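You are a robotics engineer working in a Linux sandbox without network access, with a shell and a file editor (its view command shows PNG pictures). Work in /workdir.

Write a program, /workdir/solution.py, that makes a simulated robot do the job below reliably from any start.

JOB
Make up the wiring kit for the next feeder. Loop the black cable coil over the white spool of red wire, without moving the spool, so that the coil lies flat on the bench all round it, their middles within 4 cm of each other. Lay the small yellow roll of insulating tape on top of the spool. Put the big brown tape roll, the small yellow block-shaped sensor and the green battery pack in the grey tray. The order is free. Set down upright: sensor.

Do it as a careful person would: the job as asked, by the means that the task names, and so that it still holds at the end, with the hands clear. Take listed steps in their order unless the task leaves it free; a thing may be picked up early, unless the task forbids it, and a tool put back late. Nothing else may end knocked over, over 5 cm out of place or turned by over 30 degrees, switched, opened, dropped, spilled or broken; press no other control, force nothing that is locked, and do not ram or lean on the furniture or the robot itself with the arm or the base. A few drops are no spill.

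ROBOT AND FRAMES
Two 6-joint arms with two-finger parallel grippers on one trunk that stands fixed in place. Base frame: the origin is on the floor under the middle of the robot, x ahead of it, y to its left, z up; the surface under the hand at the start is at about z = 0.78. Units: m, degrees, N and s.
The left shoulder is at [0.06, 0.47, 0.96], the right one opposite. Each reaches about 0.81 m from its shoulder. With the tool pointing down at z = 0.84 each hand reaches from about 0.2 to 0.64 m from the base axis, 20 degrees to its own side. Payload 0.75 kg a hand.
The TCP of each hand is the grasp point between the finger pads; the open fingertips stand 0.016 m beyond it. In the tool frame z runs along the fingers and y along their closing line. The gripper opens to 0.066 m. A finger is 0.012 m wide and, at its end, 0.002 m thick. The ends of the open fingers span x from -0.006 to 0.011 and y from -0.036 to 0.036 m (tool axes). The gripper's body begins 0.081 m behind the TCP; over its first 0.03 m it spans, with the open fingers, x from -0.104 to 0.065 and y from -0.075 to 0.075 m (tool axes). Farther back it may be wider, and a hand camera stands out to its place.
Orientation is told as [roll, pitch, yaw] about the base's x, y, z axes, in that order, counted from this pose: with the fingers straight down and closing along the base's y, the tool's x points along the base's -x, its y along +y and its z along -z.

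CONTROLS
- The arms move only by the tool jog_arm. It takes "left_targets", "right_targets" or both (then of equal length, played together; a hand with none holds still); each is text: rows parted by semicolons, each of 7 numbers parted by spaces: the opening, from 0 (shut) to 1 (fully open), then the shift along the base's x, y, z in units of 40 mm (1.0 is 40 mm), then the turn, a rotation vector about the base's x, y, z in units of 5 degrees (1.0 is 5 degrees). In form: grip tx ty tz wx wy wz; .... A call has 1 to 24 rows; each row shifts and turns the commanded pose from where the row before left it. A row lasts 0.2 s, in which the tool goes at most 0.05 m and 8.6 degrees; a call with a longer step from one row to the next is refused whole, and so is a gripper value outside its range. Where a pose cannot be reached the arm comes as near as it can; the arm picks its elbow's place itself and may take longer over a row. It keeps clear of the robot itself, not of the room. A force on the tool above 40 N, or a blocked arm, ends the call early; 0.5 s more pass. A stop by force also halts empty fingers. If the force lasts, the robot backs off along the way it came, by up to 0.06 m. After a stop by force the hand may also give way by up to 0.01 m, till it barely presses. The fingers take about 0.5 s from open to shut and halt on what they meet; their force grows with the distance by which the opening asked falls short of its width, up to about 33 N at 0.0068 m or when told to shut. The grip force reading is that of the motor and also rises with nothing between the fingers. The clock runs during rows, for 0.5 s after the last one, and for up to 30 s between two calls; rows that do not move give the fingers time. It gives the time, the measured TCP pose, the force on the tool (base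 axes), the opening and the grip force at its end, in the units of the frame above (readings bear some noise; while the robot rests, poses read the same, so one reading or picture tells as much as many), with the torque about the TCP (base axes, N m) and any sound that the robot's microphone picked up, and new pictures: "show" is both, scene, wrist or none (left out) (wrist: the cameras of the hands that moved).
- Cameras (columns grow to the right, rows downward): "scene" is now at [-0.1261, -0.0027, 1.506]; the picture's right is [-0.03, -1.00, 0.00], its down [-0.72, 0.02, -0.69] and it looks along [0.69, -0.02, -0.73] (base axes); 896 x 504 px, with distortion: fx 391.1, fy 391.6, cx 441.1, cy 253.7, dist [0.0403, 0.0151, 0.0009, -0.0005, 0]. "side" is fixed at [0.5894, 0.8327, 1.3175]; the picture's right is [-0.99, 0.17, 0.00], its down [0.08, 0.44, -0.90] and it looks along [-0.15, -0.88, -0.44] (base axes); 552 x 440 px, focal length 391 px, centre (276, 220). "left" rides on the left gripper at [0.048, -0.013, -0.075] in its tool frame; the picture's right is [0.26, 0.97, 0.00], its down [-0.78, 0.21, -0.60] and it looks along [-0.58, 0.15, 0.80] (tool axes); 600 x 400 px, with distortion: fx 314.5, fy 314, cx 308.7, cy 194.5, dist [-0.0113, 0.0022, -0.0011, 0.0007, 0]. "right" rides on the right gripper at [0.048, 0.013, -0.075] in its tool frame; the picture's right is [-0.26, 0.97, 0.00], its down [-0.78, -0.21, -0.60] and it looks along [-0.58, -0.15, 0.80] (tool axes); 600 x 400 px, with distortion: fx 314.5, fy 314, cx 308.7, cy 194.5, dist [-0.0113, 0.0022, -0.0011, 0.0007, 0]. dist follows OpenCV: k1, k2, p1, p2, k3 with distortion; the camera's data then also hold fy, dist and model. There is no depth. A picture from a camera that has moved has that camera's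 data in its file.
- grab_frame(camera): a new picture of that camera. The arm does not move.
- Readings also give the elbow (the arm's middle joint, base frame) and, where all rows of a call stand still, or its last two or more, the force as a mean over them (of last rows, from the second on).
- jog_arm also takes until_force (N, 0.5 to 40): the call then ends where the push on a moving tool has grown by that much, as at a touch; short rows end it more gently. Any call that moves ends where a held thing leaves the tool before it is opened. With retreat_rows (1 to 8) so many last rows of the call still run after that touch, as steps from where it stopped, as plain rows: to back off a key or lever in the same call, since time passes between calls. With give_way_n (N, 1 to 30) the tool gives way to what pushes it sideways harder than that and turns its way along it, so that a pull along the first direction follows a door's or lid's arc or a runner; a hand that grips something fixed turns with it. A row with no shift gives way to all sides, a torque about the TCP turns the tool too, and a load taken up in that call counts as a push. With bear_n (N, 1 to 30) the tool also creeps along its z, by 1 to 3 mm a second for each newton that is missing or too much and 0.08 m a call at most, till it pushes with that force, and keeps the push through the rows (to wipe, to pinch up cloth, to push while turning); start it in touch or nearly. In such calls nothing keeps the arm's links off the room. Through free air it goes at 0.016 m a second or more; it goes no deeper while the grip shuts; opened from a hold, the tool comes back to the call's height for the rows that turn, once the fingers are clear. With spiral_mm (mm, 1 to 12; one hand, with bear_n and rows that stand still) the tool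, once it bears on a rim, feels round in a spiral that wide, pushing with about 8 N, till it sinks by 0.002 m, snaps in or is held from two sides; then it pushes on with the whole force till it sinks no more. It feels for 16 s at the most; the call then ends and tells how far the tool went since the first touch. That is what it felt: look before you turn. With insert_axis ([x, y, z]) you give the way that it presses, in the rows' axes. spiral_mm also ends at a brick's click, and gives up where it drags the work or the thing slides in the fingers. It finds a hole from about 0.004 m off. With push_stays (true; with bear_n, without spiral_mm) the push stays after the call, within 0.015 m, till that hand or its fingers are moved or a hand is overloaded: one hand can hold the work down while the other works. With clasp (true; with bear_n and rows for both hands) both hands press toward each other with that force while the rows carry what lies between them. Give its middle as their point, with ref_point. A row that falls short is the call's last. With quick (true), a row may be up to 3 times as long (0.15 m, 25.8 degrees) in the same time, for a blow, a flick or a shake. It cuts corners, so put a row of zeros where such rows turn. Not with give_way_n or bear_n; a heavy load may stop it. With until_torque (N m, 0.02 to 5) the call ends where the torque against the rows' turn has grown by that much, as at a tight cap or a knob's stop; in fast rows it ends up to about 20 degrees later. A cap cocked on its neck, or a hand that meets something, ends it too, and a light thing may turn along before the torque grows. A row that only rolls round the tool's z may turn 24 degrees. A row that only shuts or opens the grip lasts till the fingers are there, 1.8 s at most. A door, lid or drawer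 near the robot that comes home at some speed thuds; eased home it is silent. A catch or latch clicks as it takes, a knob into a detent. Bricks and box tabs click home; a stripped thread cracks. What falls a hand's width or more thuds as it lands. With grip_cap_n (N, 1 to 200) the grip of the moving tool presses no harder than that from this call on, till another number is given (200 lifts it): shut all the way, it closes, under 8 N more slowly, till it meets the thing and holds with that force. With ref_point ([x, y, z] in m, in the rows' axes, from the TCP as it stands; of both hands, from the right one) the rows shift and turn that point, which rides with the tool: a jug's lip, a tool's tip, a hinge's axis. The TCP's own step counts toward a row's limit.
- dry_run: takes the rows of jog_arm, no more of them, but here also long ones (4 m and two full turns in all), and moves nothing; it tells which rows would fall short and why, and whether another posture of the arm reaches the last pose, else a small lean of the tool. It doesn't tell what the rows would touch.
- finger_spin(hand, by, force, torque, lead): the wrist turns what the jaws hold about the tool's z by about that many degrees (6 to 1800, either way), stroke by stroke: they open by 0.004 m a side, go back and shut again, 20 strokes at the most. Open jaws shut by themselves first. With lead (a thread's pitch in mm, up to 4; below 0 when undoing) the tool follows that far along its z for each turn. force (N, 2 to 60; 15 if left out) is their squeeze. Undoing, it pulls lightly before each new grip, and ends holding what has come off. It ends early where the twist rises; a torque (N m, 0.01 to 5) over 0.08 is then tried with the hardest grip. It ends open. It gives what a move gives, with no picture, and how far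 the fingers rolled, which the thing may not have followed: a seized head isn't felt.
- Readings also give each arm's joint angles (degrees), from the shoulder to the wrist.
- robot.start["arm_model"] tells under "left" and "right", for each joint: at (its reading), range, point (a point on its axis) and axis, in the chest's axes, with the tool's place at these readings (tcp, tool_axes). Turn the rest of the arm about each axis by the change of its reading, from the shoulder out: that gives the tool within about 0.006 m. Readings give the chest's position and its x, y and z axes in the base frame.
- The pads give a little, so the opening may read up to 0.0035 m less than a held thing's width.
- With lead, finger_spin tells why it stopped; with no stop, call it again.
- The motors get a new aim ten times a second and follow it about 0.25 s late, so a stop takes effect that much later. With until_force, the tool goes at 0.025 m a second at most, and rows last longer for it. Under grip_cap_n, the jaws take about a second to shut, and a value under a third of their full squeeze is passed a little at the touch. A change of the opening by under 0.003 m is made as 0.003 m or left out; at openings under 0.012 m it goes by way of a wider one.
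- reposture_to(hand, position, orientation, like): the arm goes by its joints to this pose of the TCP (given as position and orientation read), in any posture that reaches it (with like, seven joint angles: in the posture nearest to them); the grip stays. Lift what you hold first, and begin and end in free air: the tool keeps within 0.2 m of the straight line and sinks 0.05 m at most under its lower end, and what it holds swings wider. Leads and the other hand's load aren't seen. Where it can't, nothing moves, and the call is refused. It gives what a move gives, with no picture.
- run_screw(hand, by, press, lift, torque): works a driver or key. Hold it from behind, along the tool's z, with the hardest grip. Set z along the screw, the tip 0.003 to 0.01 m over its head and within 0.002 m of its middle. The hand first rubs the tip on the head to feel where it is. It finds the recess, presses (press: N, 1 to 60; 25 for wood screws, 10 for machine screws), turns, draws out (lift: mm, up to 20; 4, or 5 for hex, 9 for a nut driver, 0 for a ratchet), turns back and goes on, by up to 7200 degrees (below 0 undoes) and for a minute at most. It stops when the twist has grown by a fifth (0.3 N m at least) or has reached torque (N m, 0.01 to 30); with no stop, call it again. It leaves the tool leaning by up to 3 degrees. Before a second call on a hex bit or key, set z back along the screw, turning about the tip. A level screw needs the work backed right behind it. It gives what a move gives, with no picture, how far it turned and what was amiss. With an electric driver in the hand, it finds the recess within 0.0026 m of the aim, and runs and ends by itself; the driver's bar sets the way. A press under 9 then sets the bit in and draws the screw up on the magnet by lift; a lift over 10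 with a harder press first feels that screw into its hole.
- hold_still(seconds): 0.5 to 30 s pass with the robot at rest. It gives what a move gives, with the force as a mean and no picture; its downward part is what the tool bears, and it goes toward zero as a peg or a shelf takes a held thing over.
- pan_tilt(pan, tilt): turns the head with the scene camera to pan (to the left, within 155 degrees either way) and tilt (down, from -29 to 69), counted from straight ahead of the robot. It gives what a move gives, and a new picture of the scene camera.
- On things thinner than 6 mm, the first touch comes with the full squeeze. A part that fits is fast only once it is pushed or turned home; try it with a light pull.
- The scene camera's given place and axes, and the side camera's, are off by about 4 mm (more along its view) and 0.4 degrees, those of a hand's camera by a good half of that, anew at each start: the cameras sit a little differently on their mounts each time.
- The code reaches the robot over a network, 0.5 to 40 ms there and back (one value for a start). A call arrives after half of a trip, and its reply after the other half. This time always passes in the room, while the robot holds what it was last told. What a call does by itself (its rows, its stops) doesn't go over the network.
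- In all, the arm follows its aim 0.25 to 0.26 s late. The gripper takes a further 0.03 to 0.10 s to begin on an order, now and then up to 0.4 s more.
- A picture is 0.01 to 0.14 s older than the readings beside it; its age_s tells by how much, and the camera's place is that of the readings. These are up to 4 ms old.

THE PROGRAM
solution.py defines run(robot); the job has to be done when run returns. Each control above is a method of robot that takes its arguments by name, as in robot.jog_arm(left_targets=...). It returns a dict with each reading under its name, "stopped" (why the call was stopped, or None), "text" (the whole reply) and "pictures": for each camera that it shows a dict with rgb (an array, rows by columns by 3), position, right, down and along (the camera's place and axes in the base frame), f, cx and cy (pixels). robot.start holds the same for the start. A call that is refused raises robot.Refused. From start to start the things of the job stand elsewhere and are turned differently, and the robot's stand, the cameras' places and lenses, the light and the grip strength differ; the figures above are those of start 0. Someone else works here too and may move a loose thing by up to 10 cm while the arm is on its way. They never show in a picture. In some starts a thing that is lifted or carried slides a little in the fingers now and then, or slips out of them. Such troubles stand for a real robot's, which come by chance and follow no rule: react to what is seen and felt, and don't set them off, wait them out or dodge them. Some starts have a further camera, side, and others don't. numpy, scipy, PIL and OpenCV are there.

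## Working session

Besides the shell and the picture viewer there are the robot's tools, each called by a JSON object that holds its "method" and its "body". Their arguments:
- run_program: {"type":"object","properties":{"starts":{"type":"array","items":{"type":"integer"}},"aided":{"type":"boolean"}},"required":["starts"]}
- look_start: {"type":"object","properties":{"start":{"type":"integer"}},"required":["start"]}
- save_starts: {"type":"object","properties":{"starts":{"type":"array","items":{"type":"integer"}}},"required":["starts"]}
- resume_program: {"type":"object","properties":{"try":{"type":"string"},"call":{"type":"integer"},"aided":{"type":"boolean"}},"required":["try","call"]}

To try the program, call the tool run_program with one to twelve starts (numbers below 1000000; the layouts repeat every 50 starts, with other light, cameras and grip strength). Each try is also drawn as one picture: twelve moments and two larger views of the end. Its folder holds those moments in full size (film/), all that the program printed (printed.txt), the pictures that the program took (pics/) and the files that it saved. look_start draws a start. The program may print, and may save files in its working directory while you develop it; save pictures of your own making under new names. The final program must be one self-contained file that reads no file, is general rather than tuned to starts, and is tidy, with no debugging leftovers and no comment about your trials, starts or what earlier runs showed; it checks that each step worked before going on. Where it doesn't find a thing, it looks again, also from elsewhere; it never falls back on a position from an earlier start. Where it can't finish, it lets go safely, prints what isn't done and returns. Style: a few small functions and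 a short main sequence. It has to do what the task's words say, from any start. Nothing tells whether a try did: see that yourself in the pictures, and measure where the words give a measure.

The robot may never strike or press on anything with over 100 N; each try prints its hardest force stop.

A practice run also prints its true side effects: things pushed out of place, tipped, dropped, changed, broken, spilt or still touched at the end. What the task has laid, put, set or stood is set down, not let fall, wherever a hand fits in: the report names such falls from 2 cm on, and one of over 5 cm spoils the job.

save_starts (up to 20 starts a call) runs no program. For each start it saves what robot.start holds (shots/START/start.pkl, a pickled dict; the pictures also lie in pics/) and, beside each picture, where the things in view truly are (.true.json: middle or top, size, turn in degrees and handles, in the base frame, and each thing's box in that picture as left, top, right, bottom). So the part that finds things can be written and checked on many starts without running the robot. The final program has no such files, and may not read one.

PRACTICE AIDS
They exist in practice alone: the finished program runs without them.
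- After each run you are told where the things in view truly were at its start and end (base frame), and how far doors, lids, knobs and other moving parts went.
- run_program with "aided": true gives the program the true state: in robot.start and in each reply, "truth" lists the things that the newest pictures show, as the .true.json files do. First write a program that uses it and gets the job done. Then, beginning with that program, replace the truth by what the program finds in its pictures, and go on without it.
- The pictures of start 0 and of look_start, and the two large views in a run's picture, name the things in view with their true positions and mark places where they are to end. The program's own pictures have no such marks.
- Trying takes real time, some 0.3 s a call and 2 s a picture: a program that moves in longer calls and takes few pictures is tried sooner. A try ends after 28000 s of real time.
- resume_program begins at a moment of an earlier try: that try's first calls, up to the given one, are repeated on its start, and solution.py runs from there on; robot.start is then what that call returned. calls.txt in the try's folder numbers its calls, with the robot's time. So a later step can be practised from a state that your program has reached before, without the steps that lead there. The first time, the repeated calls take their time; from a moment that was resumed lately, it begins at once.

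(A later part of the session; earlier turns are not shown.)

{"method": "run_program", "body": {"starts": [111,112,113,114,115,116,117,118,119,120,121,122], "aided": true}}

```text
start 111: the program ran to its end; ended at 422 s after 197 calls; force stops 0; side effects: none; picture: runs/035_start111/film.png
truly, at the start (base frame, m): tied cable coil middle [0.395, -0.407, 0.805], turned -90.0 degrees; assembly bench near end top [0.6, -0.25, 0.78], turned 180.0 degrees; insulating tape middle [0.36, -0.244, 0.789], turned 92.0 degrees; wire spool middle [0.48, -0.223, 0.812], turned 180.0 degrees; tape roll middle [0.297, 0.072, 0.804], turned -101.0 degrees; parts tray top [0.536, 0.005, 0.784], turned -172.0 degrees; new photo sensor middle [0.287, 0.217, 0.797], turned -176.0 degrees; driver battery middle [0.377, 0.311, 0.804], turned 137.0 degrees; parts tray middle [0.536, 0.005, 0.795], turned -172.0 degrees; rubber stamp middle [0.4, 0.4, 0.819], turned 180.0 degrees
truly, at the end (base frame, m): tied cable coil middle [0.477, -0.226, 0.805], turned -106.0 degrees; assembly bench near end top [0.6, -0.25, 0.78], turned 180.0 degrees; insulating tape middle [0.48, -0.223, 0.853], turned 89.0 degrees; wire spool middle [0.48, -0.223, 0.812], turned 180.0 degrees; tape roll middle [0.579, 0.008, 0.807], turned -102.0 degrees; parts tray top [0.536, 0.005, 0.784], turned -172.0 degrees; new photo sensor middle [0.477, 0.039, 0.8], turned -172.0 degrees; driver battery middle [0.489, -0.02, 0.807], turned -67.0 degrees; test feeder plug middle [0.4, -0.65, 0.828], turned 180.0 degrees; ink pad middle [0.36, 0.57, 0.788], turned 180.0 degrees; rubber stamp middle [0.4, 0.4, 0.819], turned 180.0 degrees; test feeder outfeed shaft middle [0.454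, -0.877, 0.896], turned to 0.0 degrees (shut 0.0, open 360.0); test feeder outfeed shaft middle [0.489, -0.877, 0.913], turned to 0.0 degrees (shut 0.0, open 360.0); test feeder outfeed shaft middle [0.525, -0.877, 0.931], turned to 0.0 degrees (shut 0.0, open 360.0); test record pad middle [0.62, 0.59, 0.783], turned 180.0 degrees; test record pad middle [0.62, 0.45, 0.783], turned 180.0 degrees
truly, parts that move: test feeder outfeed shaft turns from 0 (shut) to 360 (open) degrees: 0 at the start, 0 to 0 on the way, 0 at the end; test feeder gate slides from 0 (shut) to 8 (open) mm: 3.7 at the start, 3.7 to 3.7 on the way, 3.7 at the end; test feeder gate knob turns from 0 (shut) to 180 (open) degrees: 90 at the start, 90 to 90 on the way, 90 at the end; test feeder outfeed shaft turns from 0 (shut) to 360 (open) degrees: 0 at the start, 0 to 0 on the way, 0 at the end; test feeder outfeed shaft turns from 0 (shut) to 360 (open) degrees: 0 at the start, 0 to 0 on the way, 0 at the end; test feeder outfeed shaft turns from 0 (shut) to 360 (open) degrees: 0 at the start, 0 to 0 on the way, 0 at the end; test feeder outfeed shaft turns from 0 (shut) to 360 (open) degrees: 0 at the start, 0 to 0 on the way, 0 at the end; test feeder outfeed shaft turns from 0 (shut) to 360 (open) degrees: 0 at the start, 0 to 0 on the way, 0 at the end

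start 112: the program ran to its end; ended at 479 s after 217 calls; force stops 0; side effects: none; picture: runs/035_start112/film.png
truly, at the start (base frame, m): tied cable coil middle [0.451, -0.371, 0.805], turned 7.0 degrees; assembly bench near end top [0.6, -0.2, 0.78], turned 180.0 degrees; insulating tape middle [0.271, -0.125, 0.789], turned -103.0 degrees; wire spool middle [0.461, -0.17, 0.812], turned 180.0 degrees; tape roll middle [0.349, 0.123, 0.804], turned -67.0 degrees; parts tray top [0.608, 0.023, 0.784], turned -9.0 degrees; new photo sensor middle [0.301, 0.303, 0.797], turned 57.0 degrees; driver battery middle [0.451, 0.294, 0.804], turned 140.0 degrees; rubber stamp middle [0.4, 0.45, 0.819], turned 180.0 degrees; parts tray middle [0.608, 0.023, 0.795], turned -9.0 degrees
truly, at the end (base frame, m): tied cable coil middle [0.463, -0.171, 0.805], turned 40.0 degrees; assembly bench near end top [0.6, -0.2, 0.78], turned 180.0 degrees; insulating tape middle [0.463, -0.168, 0.853], turned -122.0 degrees; wire spool middle [0.461, -0.17, 0.812], turned 180.0 degrees; tape roll middle [0.621, 0.059, 0.807], turned -12.0 degrees; parts tray top [0.579, 0.049, 0.784], turned 6.0 degrees; new photo sensor middle [0.531, 0.006, 0.8], turned -25.0 degrees; driver battery middle [0.525, 0.067, 0.807], turned 171.0 degrees; test feeder plug middle [0.4, -0.6, 0.828], turned 180.0 degrees; rubber stamp middle [0.4, 0.45, 0.819], turned 180.0 degrees; ink pad middle [0.36, 0.62, 0.788], turned 180.0 degrees; test feeder outfeed shaft middle [0.454, -0.827, 0.896], turned to 0.0 degrees (shut 0.0, open 360.0); test feeder outfeed shaft middle [0.489, -0.827, 0.913], turned to 0.0 degrees (shut 0.0, open 360.0); test feeder outfeed shaft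 middle [0.525, -0.827, 0.931], turned to 0.0 degrees (shut 0.0, open 360.0); test feeder outfeed shaft middle [0.561, -0.827, 0.949], turned to 0.0 degrees (shut 0.0, open 360.0); test feeder gate middle [0.574, -0.827, 1.171], slid to 0.0037 (shut 0.0, open 0.008)
truly, parts that move: test feeder outfeed shaft turns from 0 (shut) to 360 (open) degrees: 0 at the start, 0 to 0 on the way, 0 at the end; test feeder gate slides from 0 (shut) to 8 (open) mm: 3.7 at the start, 3.7 to 3.7 on the way, 3.7 at the end; test feeder gate knob turns from 0 (shut) to 180 (open) degrees: 90 at the start, 90 to 90 on the way, 90 at the end; test feeder outfeed shaft turns from 0 (shut) to 360 (open) degrees: 0 at the start, 0 to 0 on the way, 0 at the end; test feeder outfeed shaft turns from 0 (shut) to 360 (open) degrees: 0 at the start, 0 to 0 on the way, 0 at the end; test feeder outfeed shaft turns from 0 (shut) to 360 (open) degrees: 0 at the start, 0 to 0 on the way, 0 at the end; test feeder outfeed shaft turns from 0 (shut) to 360 (open) degrees: 0 at the start, 0 to 0 on the way, 0 at the end; test feeder outfeed shaft turns from 0 (shut) to 360 (open) degrees: 0 at the start, 0 to 0 on the way, 0 at the end

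start 113: the program ran to its end; ended at 369 s after 178 calls; force stops 0; side effects: none; picture: runs/035_start113/film.png
truly, at the start (base frame, m): tied cable coil middle [0.489, -0.367, 0.805], turned 3.0 degrees; assembly bench near end top [0.6, -0.2, 0.78], turned 180.0 degrees; insulating tape middle [0.304, -0.066, 0.789], turned 105.0 degrees; wire spool middle [0.477, -0.16, 0.812], turned 180.0 degrees; tape roll middle [0.417, 0.037, 0.804], turned -103.0 degrees; parts tray top [0.585, 0.142, 0.784], turned 96.0 degrees; new photo sensor middle [0.274, 0.178, 0.797], turned -175.0 degrees; driver battery middle [0.373, 0.263, 0.804], turned 126.0 degrees; parts tray middle [0.585, 0.142, 0.795], turned 96.0 degrees; rubber stamp middle [0.4, 0.45, 0.819], turned 180.0 degrees; pliers middle [0.649, 0.357, 0.788], turned 180.0 degrees
truly, at the end (base frame, m): tied cable coil middle [0.474, -0.16, 0.805], turned 3.0 degrees; insulating tape middle [0.479, -0.16, 0.853], turned 77.0 degrees; wire spool middle [0.477, -0.16, 0.812], turned 180.0 degrees; tape roll middle [0.587, 0.106, 0.807], turned -82.0 degrees; parts tray top [0.585, 0.142, 0.784], turned 96.0 degrees; new photo sensor middle [0.537, 0.189, 0.8], turned -84.0 degrees; driver battery middle [0.598, 0.195, 0.807], turned 156.0 degrees; test feeder plug middle [0.4, -0.6, 0.828], turned 180.0 degrees; rubber stamp middle [0.4, 0.45, 0.819], turned 180.0 degrees; ink pad middle [0.36, 0.62, 0.788], turned 180.0 degrees; test feeder outfeed shaft middle [0.454, -0.827, 0.896], turned to 0.0 degrees (shut 0.0, open 360.0); test feeder outfeed shaft middle [0.489, -0.827, 0.913], turned to 0.0 degrees (shut 0.0, open 360.0); test feeder outfeed shaft middle [0.525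, -0.827, 0.931], turned to 0.0 degrees (shut 0.0, open 360.0); test feeder outfeed shaft middle [0.561, -0.827, 0.949], turned to 0.0 degrees (shut 0.0, open 360.0); test feeder gate middle [0.574, -0.827, 1.171], slid to 0.0037 (shut 0.0, open 0.008); test feeder outfeed shaft middle [0.597, -0.827, 0.967], turned to 0.0 degrees (shut 0.0, open 360.0)
truly, parts that move: test feeder outfeed shaft turns from 0 (shut) to 360 (open) degrees: 0 at the start, 0 to 0 on the way, 0 at the end; test feeder outfeed shaft turns from 0 (shut) to 360 (open) degrees: 0 at the start, 0 to 0 on the way, 0 at the end; test feeder outfeed shaft turns from 0 (shut) to 360 (open) degrees: 0 at the start, 0 to 0 on the way, 0 at the end; test feeder gate knob turns from 0 (shut) to 180 (open) degrees: 90 at the start, 90 to 90 on the way, 90 at the end; test feeder gate slides from 0 (shut) to 8 (open) mm: 3.7 at the start, 3.7 to 3.7 on the way, 3.7 at the end; test feeder outfeed shaft turns from 0 (shut) to 360 (open) degrees: 0 at the start, 0 to 0 on the way, 0 at the end; test feeder outfeed shaft turns from 0 (shut) to 360 (open) degrees: 0 at the start, 0 to 0 on the way, 0 at the end

start 114: the program ran to its end; ended at 491 s after 225 calls; force stops 0; side effects: none; picture: runs/035_start114/film.png
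truly, at the start (base frame, m): tied cable coil middle [0.352, -0.325, 0.805], turned -3.0 degrees; assembly bench near end top [0.65, -0.2, 0.78], turned 180.0 degrees; insulating tape middle [0.361, -0.139, 0.789], turned 2.0 degrees; wire spool middle [0.463, -0.12, 0.812], turned 180.0 degrees; tape roll middle [0.423, 0.128, 0.804], turned -19.0 degrees; parts tray top [0.632, 0.176, 0.784], turned -50.0 degrees; new photo sensor middle [0.454, 0.238, 0.797], turned -119.0 degrees; driver battery middle [0.446, 0.349, 0.804], turned -1.0 degrees; rubber stamp middle [0.45, 0.45, 0.819], turned 180.0 degrees; parts tray middle [0.632, 0.176, 0.795], turned -50.0 degrees
truly, at the end (base frame, m): tied cable coil middle [0.455, -0.127, 0.805], turned 78.0 degrees; assembly bench near end top [0.65, -0.2, 0.78], turned 180.0 degrees; insulating tape middle [0.463, -0.121, 0.853], turned -2.0 degrees; wire spool middle [0.463, -0.12, 0.812], turned -180.0 degrees; tape roll middle [0.652, 0.149, 0.807], turned -22.0 degrees; parts tray top [0.632, 0.176, 0.784], turned -50.0 degrees; new photo sensor middle [0.632, 0.239, 0.8], turned -34.0 degrees; driver battery middle [0.579, 0.206, 0.807], turned 40.0 degrees; test feeder plug middle [0.45, -0.6, 0.828], turned 180.0 degrees; rubber stamp middle [0.45, 0.45, 0.819], turned 180.0 degrees; ink pad middle [0.41, 0.62, 0.788], turned 180.0 degrees; test feeder outfeed shaft middle [0.504, -0.827, 0.896], turned to 0.0 degrees (shut 0.0, open 360.0); test feeder outfeed shaft middle [0.539, -0.827, 0.913], turned to 0.0 degrees (shut 0.0, open 360.0); test feeder outfeed shaft middle [0.575, -0.827, 0.931], turned to 0.0 degrees (shut 0.0, open 360.0); test feeder outfeed shaft middle [0.611, -0.827, 0.949],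 turned to 0.0 degrees (shut 0.0, open 360.0); test feeder gate middle [0.624, -0.827, 1.171], slid to 0.0037 (shut 0.0, open 0.008)
truly, parts that move: test feeder outfeed shaft turns from 0 (shut) to 360 (open) degrees: 0 at the start, 0 to 0 on the way, 0 at the end; test feeder outfeed shaft turns from 0 (shut) to 360 (open) degrees: 0 at the start, 0 to 0 on the way, 0 at the end; test feeder outfeed shaft turns from 0 (shut) to 360 (open) degrees: 0 at the start, 0 to 0 on the way, 0 at the end; test feeder outfeed shaft turns from 0 (shut) to 360 (open) degrees: 0 at the start, 0 to 0 on the way, 0 at the end; test feeder gate slides from 0 (shut) to 8 (open) mm: 3.7 at the start, 3.7 to 3.7 on the way, 3.7 at the end; test feeder outfeed shaft turns from 0 (shut) to 360 (open) degrees: 0 at the start, 0 to 0 on the way, 0 at the end

start 115: the program ran to its end; ended at 375 s after 175 calls; force stops 0; side effects: none; picture: runs/035_start115/film.png
truly, at the start (base frame, m): tied cable coil middle [0.503, -0.284, 0.805], turned -174.0 degrees; assembly bench near end top [0.65, -0.15, 0.78], turned -180.0 degrees; insulating tape middle [0.336, -0.064, 0.789], turned 133.0 degrees; wire spool middle [0.472, -0.091, 0.812], turned -180.0 degrees; tape roll middle [0.378, 0.201, 0.804], turned -47.0 degrees; parts tray top [0.609, 0.208, 0.784], turned -23.0 degrees; new photo sensor middle [0.296, 0.422, 0.797], turned 10.0 degrees; driver battery middle [0.43, 0.334, 0.804], turned 170.0 degrees; rubber stamp middle [0.45, 0.5, 0.819], turned -180.0 degrees; parts tray middle [0.609, 0.208, 0.795], turned -23.0 degrees; pliers middle [0.699, 0.408, 0.788], turned 180.0 degrees
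truly, at the end (base frame, m): tied cable coil middle [0.472, -0.091, 0.805], turned -161.0 degrees; assembly bench near end top [0.65, -0.15, 0.78], turned -180.0 degrees; insulating tape middle [0.472, -0.09, 0.853], turned 117.0 degrees; wire spool middle [0.473, -0.09, 0.812], turned 180.0 degrees; tape roll middle [0.641, 0.188, 0.807], turned -34.0 degrees; parts tray top [0.609, 0.208, 0.784], turned -23.0 degrees; new photo sensor middle [0.54, 0.191, 0.8], turned 156.0 degrees; driver battery middle [0.565, 0.246, 0.807], turned 52.0 degrees; test feeder plug middle [0.45, -0.55, 0.828], turned -180.0 degrees; rubber stamp middle [0.45, 0.5, 0.819], turned -180.0 degrees; ink pad middle [0.41, 0.67, 0.788], turned -180.0 degrees; test feeder outfeed shaft middle [0.504, -0.777, 0.896], turned to 0.0 degrees (shut 0.0, open 360.0); test feeder outfeed shaft middle [0.539, -0.777, 0.913], turned to 0.0 degrees (shut 0.0, open 360.0); test feeder outfeed shaft middle [0.576, -0.777, 0.931], turned to 0.0 degrees (shut 0.0, open 360.0); test feeder gate knob middle [0.601, -0.808, 1.138], turned to 90.0 degrees (shut 0.0, open 180.0); test feeder outfeed shaft middle [0.611, -0.777, 0.949], turned to 0.0 degrees (shut 0.0, open 360.0)
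truly, parts that move: test feeder outfeed shaft turns from 0 (shut) to 360 (open) degrees: 0 at the start, 0 to 0 on the way, 0 at the end; test feeder gate knob turns from 0 (shut) to 180 (open) degrees: 90 at the start, 90 to 90 on the way, 90 at the end; test feeder outfeed shaft turns from 0 (shut) to 360 (open) degrees: 0 at the start, 0 to 0 on the way, 0 at the end; test feeder gate slides from 0 (shut) to 8 (open) mm: 3.7 at the start, 3.7 to 3.7 on the way, 3.7 at the end; test feeder outfeed shaft turns from 0 (shut) to 360 (open) degrees: 0 at the start, 0 to 0 on the way, 0 at the end; test feeder outfeed shaft turns from 0 (shut) to 360 (open) degrees: 0 at the start, 0 to 0 on the way, 0 at the end; test feeder outfeed shaft turns from 0 (shut) to 360 (open) degrees: 0 at the start, 0 to 0 on the way, 0 at the end; test feeder outfeed shaft turns from 0 (shut) to 360 (open) degrees: 0 at the start, 0 to 0 on the way, 0 at the end

start 116: the program ran to its end; ended at 420 s after 203 calls; force stops 0; side effects: none; picture: runs/035_start116/film.png
truly, at the start (base frame, m): tied cable coil middle [0.436, -0.285, 0.805], turned -1.0 degrees; assembly bench near end top [0.6, -0.2, 0.78], turned -180.0 degrees; insulating tape middle [0.251, -0.259, 0.789], turned 123.0 degrees; wire spool middle [0.54, -0.086, 0.812], turned -180.0 degrees; tape roll middle [0.285, 0.115, 0.804], turned -165.0 degrees; parts tray top [0.589, 0.144, 0.784], turned -176.0 degrees; new photo sensor middle [0.255, 0.298, 0.797], turned -160.0 degrees; driver battery middle [0.385, 0.225, 0.804], turned 91.0 degrees; parts tray middle [0.589, 0.144, 0.795], turned -176.0 degrees; rubber stamp middle [0.4, 0.45, 0.819], turned -180.0 degrees
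truly, at the end (base frame, m): tied cable coil middle [0.542, -0.088, 0.805], turned -1.0 degrees; assembly bench near end top [0.6, -0.2, 0.78], turned -180.0 degrees; insulating tape middle [0.541, -0.085, 0.853], turned 102.0 degrees; wire spool middle [0.54, -0.086, 0.812], turned -180.0 degrees; tape roll middle [0.621, 0.153, 0.807], turned -140.0 degrees; parts tray top [0.589, 0.144, 0.784], turned -176.0 degrees; new photo sensor middle [0.532, 0.182, 0.8], turned -177.0 degrees; driver battery middle [0.533, 0.119, 0.807], turned 109.0 degrees; test feeder plug middle [0.4, -0.6, 0.828], turned -180.0 degrees; rubber stamp middle [0.4, 0.45, 0.819], turned -180.0 degrees; ink pad middle [0.36, 0.62, 0.788], turned -180.0 degrees; test feeder outfeed shaft middle [0.454, -0.827, 0.896], turned to 0.0 degrees (shut 0.0, open 360.0); test feeder outfeed shaft middle [0.489, -0.827, 0.913], turned to 0.0 degrees (shut 0.0, open 360.0); test feeder outfeed shaft middle [0.526, -0.827, 0.931], turned to 0.0 degrees (shut 0.0, open 360.0); test feeder outfeed shaft middle [0.561, -0.827, 0.949], turned to 0.0 degrees (shut 0.0, open 360.0); test feeder gate middle [0.574, -0.827, 1.171], slid to 0.0037 (shut 0.0, open 0.008)
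truly, parts that move: test feeder outfeed shaft turns from 0 (shut) to 360 (open) degrees: 0 at the start, 0 to 0 on the way, 0 at the end; test feeder gate knob turns from 0 (shut) to 180 (open) degrees: 90 at the start, 90 to 90 on the way, 90 at the end; test feeder gate slides from 0 (shut) to 8 (open) mm: 3.7 at the start, 3.7 to 3.7 on the way, 3.7 at the end; test feeder outfeed shaft turns from 0 (shut) to 360 (open) degrees: 0 at the start, 0 to 0 on the way, 0 at the end; test feeder outfeed shaft turns from 0 (shut) to 360 (open) degrees: 0 at the start, 0 to 0 on the way, 0 at the end; test feeder outfeed shaft turns from 0 (shut) to 360 (open) degrees: 0 at the start, 0 to 0 on the way, 0 at the end; test feeder outfeed shaft turns from 0 (shut) to 360 (open) degrees: 0 at the start, 0 to 0 on the way, 0 at the end

start 117: the program ran to its end; ended at 401 s after 192 calls; force stops 0; side effects: none; picture: runs/035_start117/film.png
truly, at the start (base frame, m): tied cable coil middle [0.486, -0.386, 0.805], turned -89.0 degrees; assembly bench near end top [0.65, -0.2, 0.78], turned -180.0 degrees; insulating tape middle [0.361, -0.059, 0.789], turned -88.0 degrees; wire spool middle [0.472, -0.105, 0.812], turned -180.0 degrees; tape roll middle [0.339, 0.215, 0.804], turned -13.0 degrees; parts tray top [0.546, 0.102, 0.784], turned 56.0 degrees; new photo sensor middle [0.362, 0.322, 0.797], turned 90.0 degrees; driver battery middle [0.448, 0.277, 0.804], turned 90.0 degrees; rubber stamp middle [0.45, 0.45, 0.819], turned -180.0 degrees; parts tray middle [0.546, 0.102, 0.795], turned 56.0 degrees
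truly, at the end (base frame, m): tied cable coil middle [0.471, -0.109, 0.805], turned -59.0 degrees; assembly bench near end top [0.65, -0.2, 0.78], turned -180.0 degrees; insulating tape middle [0.472, -0.104, 0.853], turned -101.0 degrees; wire spool middle [0.472, -0.105, 0.812], turned -180.0 degrees; tape roll middle [0.526, 0.076, 0.807], turned -11.0 degrees; parts tray top [0.548, 0.106, 0.784], turned 60.0 degrees; new photo sensor middle [0.536, 0.173, 0.8], turned 60.0 degrees; driver battery middle [0.587, 0.142, 0.807], turned 120.0 degrees; test feeder plug middle [0.45, -0.6, 0.828], turned -180.0 degrees; ink pad middle [0.41, 0.62, 0.788], turned -180.0 degrees; rubber stamp middle [0.45, 0.45, 0.819], turned -180.0 degrees; test feeder outfeed shaft middle [0.504, -0.827, 0.896], turned to 0.0 degrees (shut 0.0, open 360.0); test feeder outfeed shaft middle [0.539, -0.827, 0.913], turned to 0.0 degrees (shut 0.0, open 360.0); test feeder outfeed shaft middle [0.576, -0.827, 0.931], turned to 0.0 degrees (shut 0.0, open 360.0); test feeder outfeed shaft middle [0.611, -0.827, 0.949], turned to 0.0 degrees (shut 0.0, open 360.0); test feeder gate knob middle [0.601, -0.858, 1.138], turned to 90.0 degrees (shut 0.0, open 180.0)
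truly, parts that move: test feeder outfeed shaft turns from 0 (shut) to 360 (open) degrees: 0 at the start, 0 to 0 on the way, 0 at the end; test feeder outfeed shaft turns from 0 (shut) to 360 (open) degrees: 0 at the start, 0 to 0 on the way, 0 at the end; test feeder outfeed shaft turns from 0 (shut) to 360 (open) degrees: 0 at the start, 0 to 0 on the way, 0 at the end; test feeder gate knob turns from 0 (shut) to 180 (open) degrees: 90 at the start, 90 to 90 on the way, 90 at the end; test feeder gate slides from 0 (shut) to 8 (open) mm: 3.7 at the start, 3.7 to 3.7 on the way, 3.7 at the end; test feeder outfeed shaft turns from 0 (shut) to 360 (open) degrees: 0 at the start, 0 to 0 on the way, 0 at the end; test feeder outfeed shaft turns from 0 (shut) to 360 (open) degrees: 0 at the start, 0 to 0 on the way, 0 at the end; test feeder outfeed shaft turns from 0 (shut) to 360 (open) degrees: 0 at the start, 0 to 0 on the way, 0 at the end

start 118: the program ran to its end; ended at 377 s after 173 calls; force stops 0; side effects: none; picture: runs/035_start118/film.png
truly, at the start (base frame, m): tied cable coil middle [0.377, -0.369, 0.805], turned 92.0 degrees; assembly bench near end top [0.6, -0.2, 0.78], turned -180.0 degrees; insulating tape middle [0.324, -0.156, 0.789], turned 35.0 degrees; wire spool middle [0.451, -0.183, 0.812], turned -180.0 degrees; tape roll middle [0.323, 0.034, 0.804], turned 141.0 degrees; parts tray top [0.566, 0.116, 0.784], turned 134.0 degrees; new photo sensor middle [0.361, 0.24, 0.797], turned -2.0 degrees; driver battery middle [0.313, 0.417, 0.804], turned -98.0 degrees; parts tray middle [0.566, 0.116, 0.795], turned 134.0 degrees; rubber stamp middle [0.4, 0.45, 0.819], turned -180.0 degrees
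truly, at the end (base frame, m): tied cable coil middle [0.444, -0.183, 0.805], turned 119.0 degrees; assembly bench near end top [0.6, -0.2, 0.78], turned -180.0 degrees; insulating tape middle [0.451, -0.183, 0.853], turned 17.0 degrees; wire spool middle [0.451, -0.183, 0.812], turned -180.0 degrees; tape roll middle [0.585, 0.09, 0.807], turned 172.0 degrees; parts tray top [0.566, 0.116, 0.784], turned 134.0 degrees; new photo sensor middle [0.495, 0.126, 0.8], turned -47.0 degrees; driver battery middle [0.538, 0.164, 0.807], turned -152.0 degrees; test feeder plug middle [0.4, -0.6, 0.828], turned -180.0 degrees; rubber stamp middle [0.4, 0.45, 0.819], turned -180.0 degrees; ink pad middle [0.36, 0.62, 0.788], turned -180.0 degrees; test feeder outfeed shaft middle [0.454, -0.827, 0.896], turned to 0.0 degrees (shut 0.0, open 360.0); test feeder outfeed shaft middle [0.489, -0.827, 0.913], turned to 0.0 degrees (shut 0.0, open 360.0); test feeder outfeed shaft middle [0.526, -0.827, 0.931], turned to 0.0 degrees (shut 0.0, open 360.0); test feeder outfeed shaft middle [0.561, -0.827, 0.949], turned to 0.0 degrees (shut 0.0, open 360.0); test feeder gate middle [0.574, -0.827, 1.171], slid to 0.0037 (shut 0.0, open 0.008)
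truly, parts that move: test feeder gate slides from 0 (shut) to 8 (open) mm: 3.7 at the start, 3.7 to 3.7 on the way, 3.7 at the end; test feeder outfeed shaft turns from 0 (shut) to 360 (open) degrees: 0 at the start, 0 to 0 on the way, 0 at the end; test feeder outfeed shaft turns from 0 (shut) to 360 (open) degrees: 0 at the start, 0 to 0 on the way, 0 at the end; test feeder outfeed shaft turns from 0 (shut) to 360 (open) degrees: 0 at the start, 0 to 0 on the way, 0 at the end; test feeder outfeed shaft turns from 0 (shut) to 360 (open) degrees: 0 at the start, 0 to 0 on the way, 0 at the end; test feeder outfeed shaft turns from 0 (shut) to 360 (open) degrees: 0 at the start, 0 to 0 on the way, 0 at the end; test feeder gate knob turns from 0 (shut) to 180 (open) degrees: 90 at the start, 90 to 90 on the way, 90 at the end; test feeder outfeed shaft turns from 0 (shut) to 360 (open) degrees: 0 at the start, 0 to 0 on the way, 0 at the end

start 119: the program ran to its end; ended at 401 s after 193 calls; force stops 0; side effects: none; picture: runs/035_start119/film.png
truly, at the start (base frame, m): tied cable coil middle [0.417, -0.354, 0.805], turned 2.0 degrees; assembly bench near end top [0.6, -0.2, 0.78], turned 180.0 degrees; insulating tape middle [0.254, -0.093, 0.789], turned -177.0 degrees; wire spool middle [0.515, -0.137, 0.812], turned 180.0 degrees; tape roll middle [0.285, 0.135, 0.804], turned 116.0 degrees; parts tray top [0.562, 0.132, 0.784], turned -100.0 degrees; new photo sensor middle [0.407, 0.283, 0.797], turned 90.0 degrees; driver battery middle [0.309, 0.305, 0.804], turned 161.0 degrees; parts tray middle [0.562, 0.132, 0.795], turned -100.0 degrees; rubber stamp middle [0.4, 0.45, 0.819], turned 180.0 degrees; pliers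 middle [0.649, 0.357, 0.788], turned 180.0 degrees
truly, at the end (base frame, m): tied cable coil middle [0.51, -0.135, 0.805], turned 1.0 degrees; assembly bench near end top [0.6, -0.2, 0.78], turned 180.0 degrees; insulating tape middle [0.516, -0.138, 0.853], turned 164.0 degrees; wire spool middle [0.515, -0.137, 0.812], turned 180.0 degrees; tape roll middle [0.551, 0.099, 0.807], turned 140.0 degrees; parts tray top [0.562, 0.132, 0.784], turned -100.0 degrees; new photo sensor middle [0.53, 0.191, 0.8], turned 80.0 degrees; driver battery middle [0.59, 0.182, 0.807], turned 155.0 degrees; test feeder plug middle [0.4, -0.6, 0.828], turned 180.0 degrees; rubber stamp middle [0.4, 0.45, 0.819], turned 180.0 degrees; ink pad middle [0.36, 0.62, 0.788], turned 180.0 degrees; test feeder outfeed shaft middle [0.454, -0.827, 0.896], turned to 0.0 degrees (shut 0.0, open 360.0); test feeder outfeed shaft middle [0.489, -0.827, 0.913], turned to 0.0 degrees (shut 0.0, open 360.0); test feeder outfeed shaft middle [0.525, -0.827, 0.931], turned to 0.0 degrees (shut 0.0, open 360.0); test feeder outfeed shaft middle [0.561, -0.827, 0.949], turned to 0.0 degrees (shut 0.0, open 360.0); test feeder gate knob middle [0.55, -0.858, 1.138], turned to 90.0 degrees (shut 0.0, open 180.0)
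truly, parts that move: test feeder outfeed shaft turns from 0 (shut) to 360 (open) degrees: 0 at the start, 0 to 0 on the way, 0 at the end; test feeder gate knob turns from 0 (shut) to 180 (open) degrees: 90 at the start, 90 to 90 on the way, 90 at the end; test feeder gate slides from 0 (shut) to 8 (open) mm: 3.7 at the start, 3.7 to 3.7 on the way, 3.7 at the end; test feeder outfeed shaft turns from 0 (shut) to 360 (open) degrees: 0 at the start, 0 to 0 on the way, 0 at the end; test feeder outfeed shaft turns from 0 (shut) to 360 (open) degrees: 0 at the start, 0 to 0 on the way, 0 at the end; test feeder outfeed shaft turns from 0 (shut) to 360 (open) degrees: 0 at the start, 0 to 0 on the way, 0 at the end; test feeder outfeed shaft turns from 0 (shut) to 360 (open) degrees: 0 at the start, 0 to 0 on the way, 0 at the end; test feeder outfeed shaft turns from 0 (shut) to 360 (open) degrees: 0 at the start, 0 to 0 on the way, 0 at the end

start 120: the program ran to its end; ended at 431 s after 194 calls; force stops 0; side effects: none; picture: runs/035_start120/film.png
truly, at the start (base frame, m): tied cable coil middle [0.501, -0.286, 0.805], turned 63.0 degrees; assembly bench near end top [0.6, -0.15, 0.78], turned 180.0 degrees; insulating tape middle [0.257, 0.01, 0.789], turned 116.0 degrees; wire spool middle [0.393, -0.049, 0.812], turned 180.0 degrees; tape roll middle [0.366, 0.271, 0.804], turned 11.0 degrees; parts tray top [0.589, 0.149, 0.784], turned 164.0 degrees; new photo sensor middle [0.31, 0.379, 0.797], turned -20.0 degrees; driver battery middle [0.287, 0.449, 0.804], turned 47.0 degrees; rubber stamp middle [0.4, 0.5, 0.819], turned 180.0 degrees; parts tray middle [0.589, 0.149, 0.795], turned 164.0 degrees; pliers middle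 [0.649, 0.407, 0.788], turned 180.0 degrees; test record pad middle [0.62, 0.55, 0.783], turned 180.0 degrees
truly, at the end (base frame, m): tied cable coil middle [0.39, -0.05, 0.805], turned 83.0 degrees; assembly bench near end top [0.6, -0.15, 0.78], turned 180.0 degrees; insulating tape middle [0.393, -0.048, 0.853], turned 102.0 degrees; wire spool middle [0.393, -0.049, 0.812], turned 180.0 degrees; tape roll middle [0.629, 0.141, 0.807], turned 51.0 degrees; parts tray top [0.589, 0.149, 0.784], turned 164.0 degrees; new photo sensor middle [0.547, 0.207, 0.8], turned -17.0 degrees; driver battery middle [0.534, 0.143, 0.807], turned -15.0 degrees; test feeder plug middle [0.4, -0.55, 0.828], turned 180.0 degrees; rubber stamp middle [0.4, 0.5, 0.819], turned 180.0 degrees; test feeder outfeed shaft middle [0.454, -0.777, 0.896], turned to 0.0 degrees (shut 0.0, open 360.0); ink pad middle [0.36, 0.67, 0.788], turned 180.0 degrees; test feeder outfeed shaft middle [0.489, -0.777, 0.913], turned to 0.0 degrees (shut 0.0, open 360.0); test feeder outfeed shaft middle [0.525, -0.777, 0.931], turned to 0.0 degrees (shut 0.0, open 360.0); test feeder gate knob middle [0.55, -0.808, 1.138], turned to 90.0 degrees (shut 0.0, open 180.0); test feeder outfeed shaft middle [0.561, -0.777, 0.949], turned to 0.0 degrees (shut 0.0, open 360.0)
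truly, parts that move: test feeder outfeed shaft turns from 0 (shut) to 360 (open) degrees: 0 at the start, 0 to 0 on the way, 0 at the end; test feeder outfeed shaft turns from 0 (shut) to 360 (open) degrees: 0 at the start, 0 to 0 on the way, 0 at the end; test feeder outfeed shaft turns from 0 (shut) to 360 (open) degrees: 0 at the start, 0 to 0 on the way, 0 at the end; test feeder outfeed shaft turns from 0 (shut) to 360 (open) degrees: 0 at the start, 0 to 0 on the way, 0 at the end; test feeder gate slides from 0 (shut) to 8 (open) mm: 3.7 at the start, 3.7 to 3.7 on the way, 3.7 at the end; test feeder gate knob turns from 0 (shut) to 180 (open) degrees: 90 at the start, 90 to 90 on the way, 90 at the end

start 121: the program ran to its end; ended at 405 s after 188 calls; force stops 0; side effects: none; picture: runs/035_start121/film.png
truly, at the start (base frame, m): tied cable coil middle [0.371, -0.37, 0.805], turned 177.0 degrees; assembly bench near end top [0.6, -0.2, 0.78], turned 180.0 degrees; insulating tape middle [0.341, -0.065, 0.789], turned -151.0 degrees; wire spool middle [0.46, -0.119, 0.812], turned 180.0 degrees; tape roll middle [0.349, 0.131, 0.804], turned 106.0 degrees; parts tray top [0.544, 0.145, 0.784], turned 112.0 degrees; new photo sensor middle [0.316, 0.267, 0.797], turned 31.0 degrees; driver battery middle [0.491, 0.38, 0.804], turned -89.0 degrees; rubber stamp middle [0.4, 0.45, 0.819], turned 180.0 degrees; parts tray middle [0.544, 0.145, 0.795], turned 112.0 degrees; pliers middle [0.649, 0.357, 0.788], turned 180.0 degrees; test record pad middle [0.62, 0.5, 0.783], turned 180.0 degrees; ink pad middle [0.36, 0.62, 0.788], turned 180.0 degrees
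truly, at the end (base frame, m): tied cable coil middle [0.464, -0.119, 0.805], turned -160.0 degrees; assembly bench near end top [0.6, -0.2, 0.78], turned 180.0 degrees; insulating tape middle [0.46, -0.119, 0.853], turned -168.0 degrees; wire spool middle [0.46, -0.119, 0.812], turned 180.0 degrees; tape roll middle [0.555, 0.108, 0.807], turned 121.0 degrees; parts tray top [0.544, 0.145, 0.784], turned 112.0 degrees; new photo sensor middle [0.485, 0.177, 0.8], turned 112.0 degrees; driver battery middle [0.539, 0.201, 0.807], turned -173.0 degrees; test feeder plug middle [0.4, -0.6, 0.828], turned 180.0 degrees; rubber stamp middle [0.4, 0.45, 0.819], turned 180.0 degrees; ink pad middle [0.36, 0.62, 0.788], turned 180.0 degrees; test feeder outfeed shaft middle [0.454, -0.827, 0.896], turned to 0.0 degrees (shut 0.0, open 360.0); test feeder outfeed shaft middle [0.489, -0.827, 0.913], turned to 0.0 degrees (shut 0.0, open 360.0); test feeder outfeed shaft middle [0.525, -0.827, 0.931], turned to 0.0 degrees (shut 0.0, open 360.0); test feeder outfeed shaft middle [0.561, -0.827, 0.949], turned to 0.0 degrees (shut 0.0, open 360.0); test feeder gate knob middle [0.55, -0.858, 1.138], turned to 90.0 degrees (shut 0.0, open 180.0)
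truly, parts that move: test feeder outfeed shaft turns from 0 (shut) to 360 (open) degrees: 0 at the start, 0 to 0 on the way, 0 at the end; test feeder gate knob turns from 0 (shut) to 180 (open) degrees: 90 at the start, 90 to 90 on the way, 90 at the end; test feeder gate slides from 0 (shut) to 8 (open) mm: 3.7 at the start, 3.7 to 3.7 on the way, 3.7 at the end; test feeder outfeed shaft turns from 0 (shut) to 360 (open) degrees: 0 at the start, 0 to 0 on the way, 0 at the end; test feeder outfeed shaft turns from 0 (shut) to 360 (open) degrees: 0 at the start, 0 to 0 on the way, 0 at the end; test feeder outfeed shaft turns from 0 (shut) to 360 (open) degrees: 0 at the start, 0 to 0 on the way, 0 at the end; test feeder outfeed shaft turns from 0 (shut) to 360 (open) degrees: 0 at the start, 0 to 0 on the way, 0 at the end; test feeder outfeed shaft turns from 0 (shut) to 360 (open) degrees: 0 at the start, 0 to 0 on the way, 0 at the end

start 122: the program ran to its end; ended at 466 s after 212 calls; force stops 0; side effects: none; picture: runs/035_start122/film.png
truly, at the start (base frame, m): tied cable coil middle [0.508, -0.381, 0.805], turned -1.0 degrees; assembly bench near end top [0.6, -0.2, 0.78], turned 180.0 degrees; insulating tape middle [0.306, -0.094, 0.789], turned -103.0 degrees; wire spool middle [0.484, -0.144, 0.812], turned 180.0 degrees; tape roll middle [0.356, 0.149, 0.804], turned 9.0 degrees; parts tray top [0.578, 0.018, 0.784], turned -163.0 degrees; new photo sensor middle [0.215, 0.219, 0.797], turned -20.0 degrees; driver battery middle [0.298, 0.416, 0.804], turned 117.0 degrees; parts tray middle [0.578, 0.018, 0.795], turned -163.0 degrees; rubber stamp middle [0.4, 0.45, 0.819], turned 180.0 degrees
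truly, at the end (base frame, m): tied cable coil middle [0.488, -0.15, 0.805], turned 58.0 degrees; assembly bench near end top [0.6, -0.2, 0.78], turned 180.0 degrees; insulating tape middle [0.484, -0.144, 0.853], turned -118.0 degrees; wire spool middle [0.484, -0.144, 0.812], turned 180.0 degrees; tape roll middle [0.613, 0.055, 0.807], turned 31.0 degrees; parts tray top [0.569, 0.054, 0.784], turned -178.0 degrees; new photo sensor middle [0.511, 0.015, 0.8], turned 152.0 degrees; driver battery middle [0.519, 0.076, 0.807], turned -13.0 degrees; test feeder plug middle [0.4, -0.6, 0.828], turned 180.0 degrees; rubber stamp middle [0.4, 0.45, 0.819], turned 180.0 degrees; ink pad middle [0.36, 0.62, 0.788], turned 180.0 degrees; test feeder outfeed shaft middle [0.454, -0.827, 0.896], turned to 0.0 degrees (shut 0.0, open 360.0); test feeder outfeed shaft middle [0.489, -0.827, 0.913], turned to 0.0 degrees (shut 0.0, open 360.0); test feeder outfeed shaft middle [0.525, -0.827, 0.931], turned to 0.0 degrees (shut 0.0, open 360.0); test feeder outfeed shaft middle [0.561, -0.827, 0.949], turned to 0.0 degrees (shut 0.0, open 360.0); test feeder gate middle [0.574, -0.827, 1.171], slid to 0.0037 (shut 0.0, open 0.008)
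truly, parts that move: test feeder outfeed shaft turns from 0 (shut) to 360 (open) degrees: 0 at the start, 0 to 0 on the way, 0 at the end; test feeder gate slides from 0 (shut) to 8 (open) mm: 3.7 at the start, 3.7 to 3.7 on the way, 3.7 at the end; test feeder gate knob turns from 0 (shut) to 180 (open) degrees: 90 at the start, 90 to 90 on the way, 90 at the end; test feeder outfeed shaft turns from 0 (shut) to 360 (open) degrees: 0 at the start, 0 to 0 on the way, 0 at the end; test feeder outfeed shaft turns from 0 (shut) to 360 (open) degrees: 0 at the start, 0 to 0 on the way, 0 at the end; test feeder outfeed shaft turns from 0 (shut) to 360 (open) degrees: 0 at the start, 0 to 0 on the way, 0 at the end; test feeder outfeed shaft turns from 0 (shut) to 360 (open) degrees: 0 at the start, 0 to 0 on the way, 0 at the end
```

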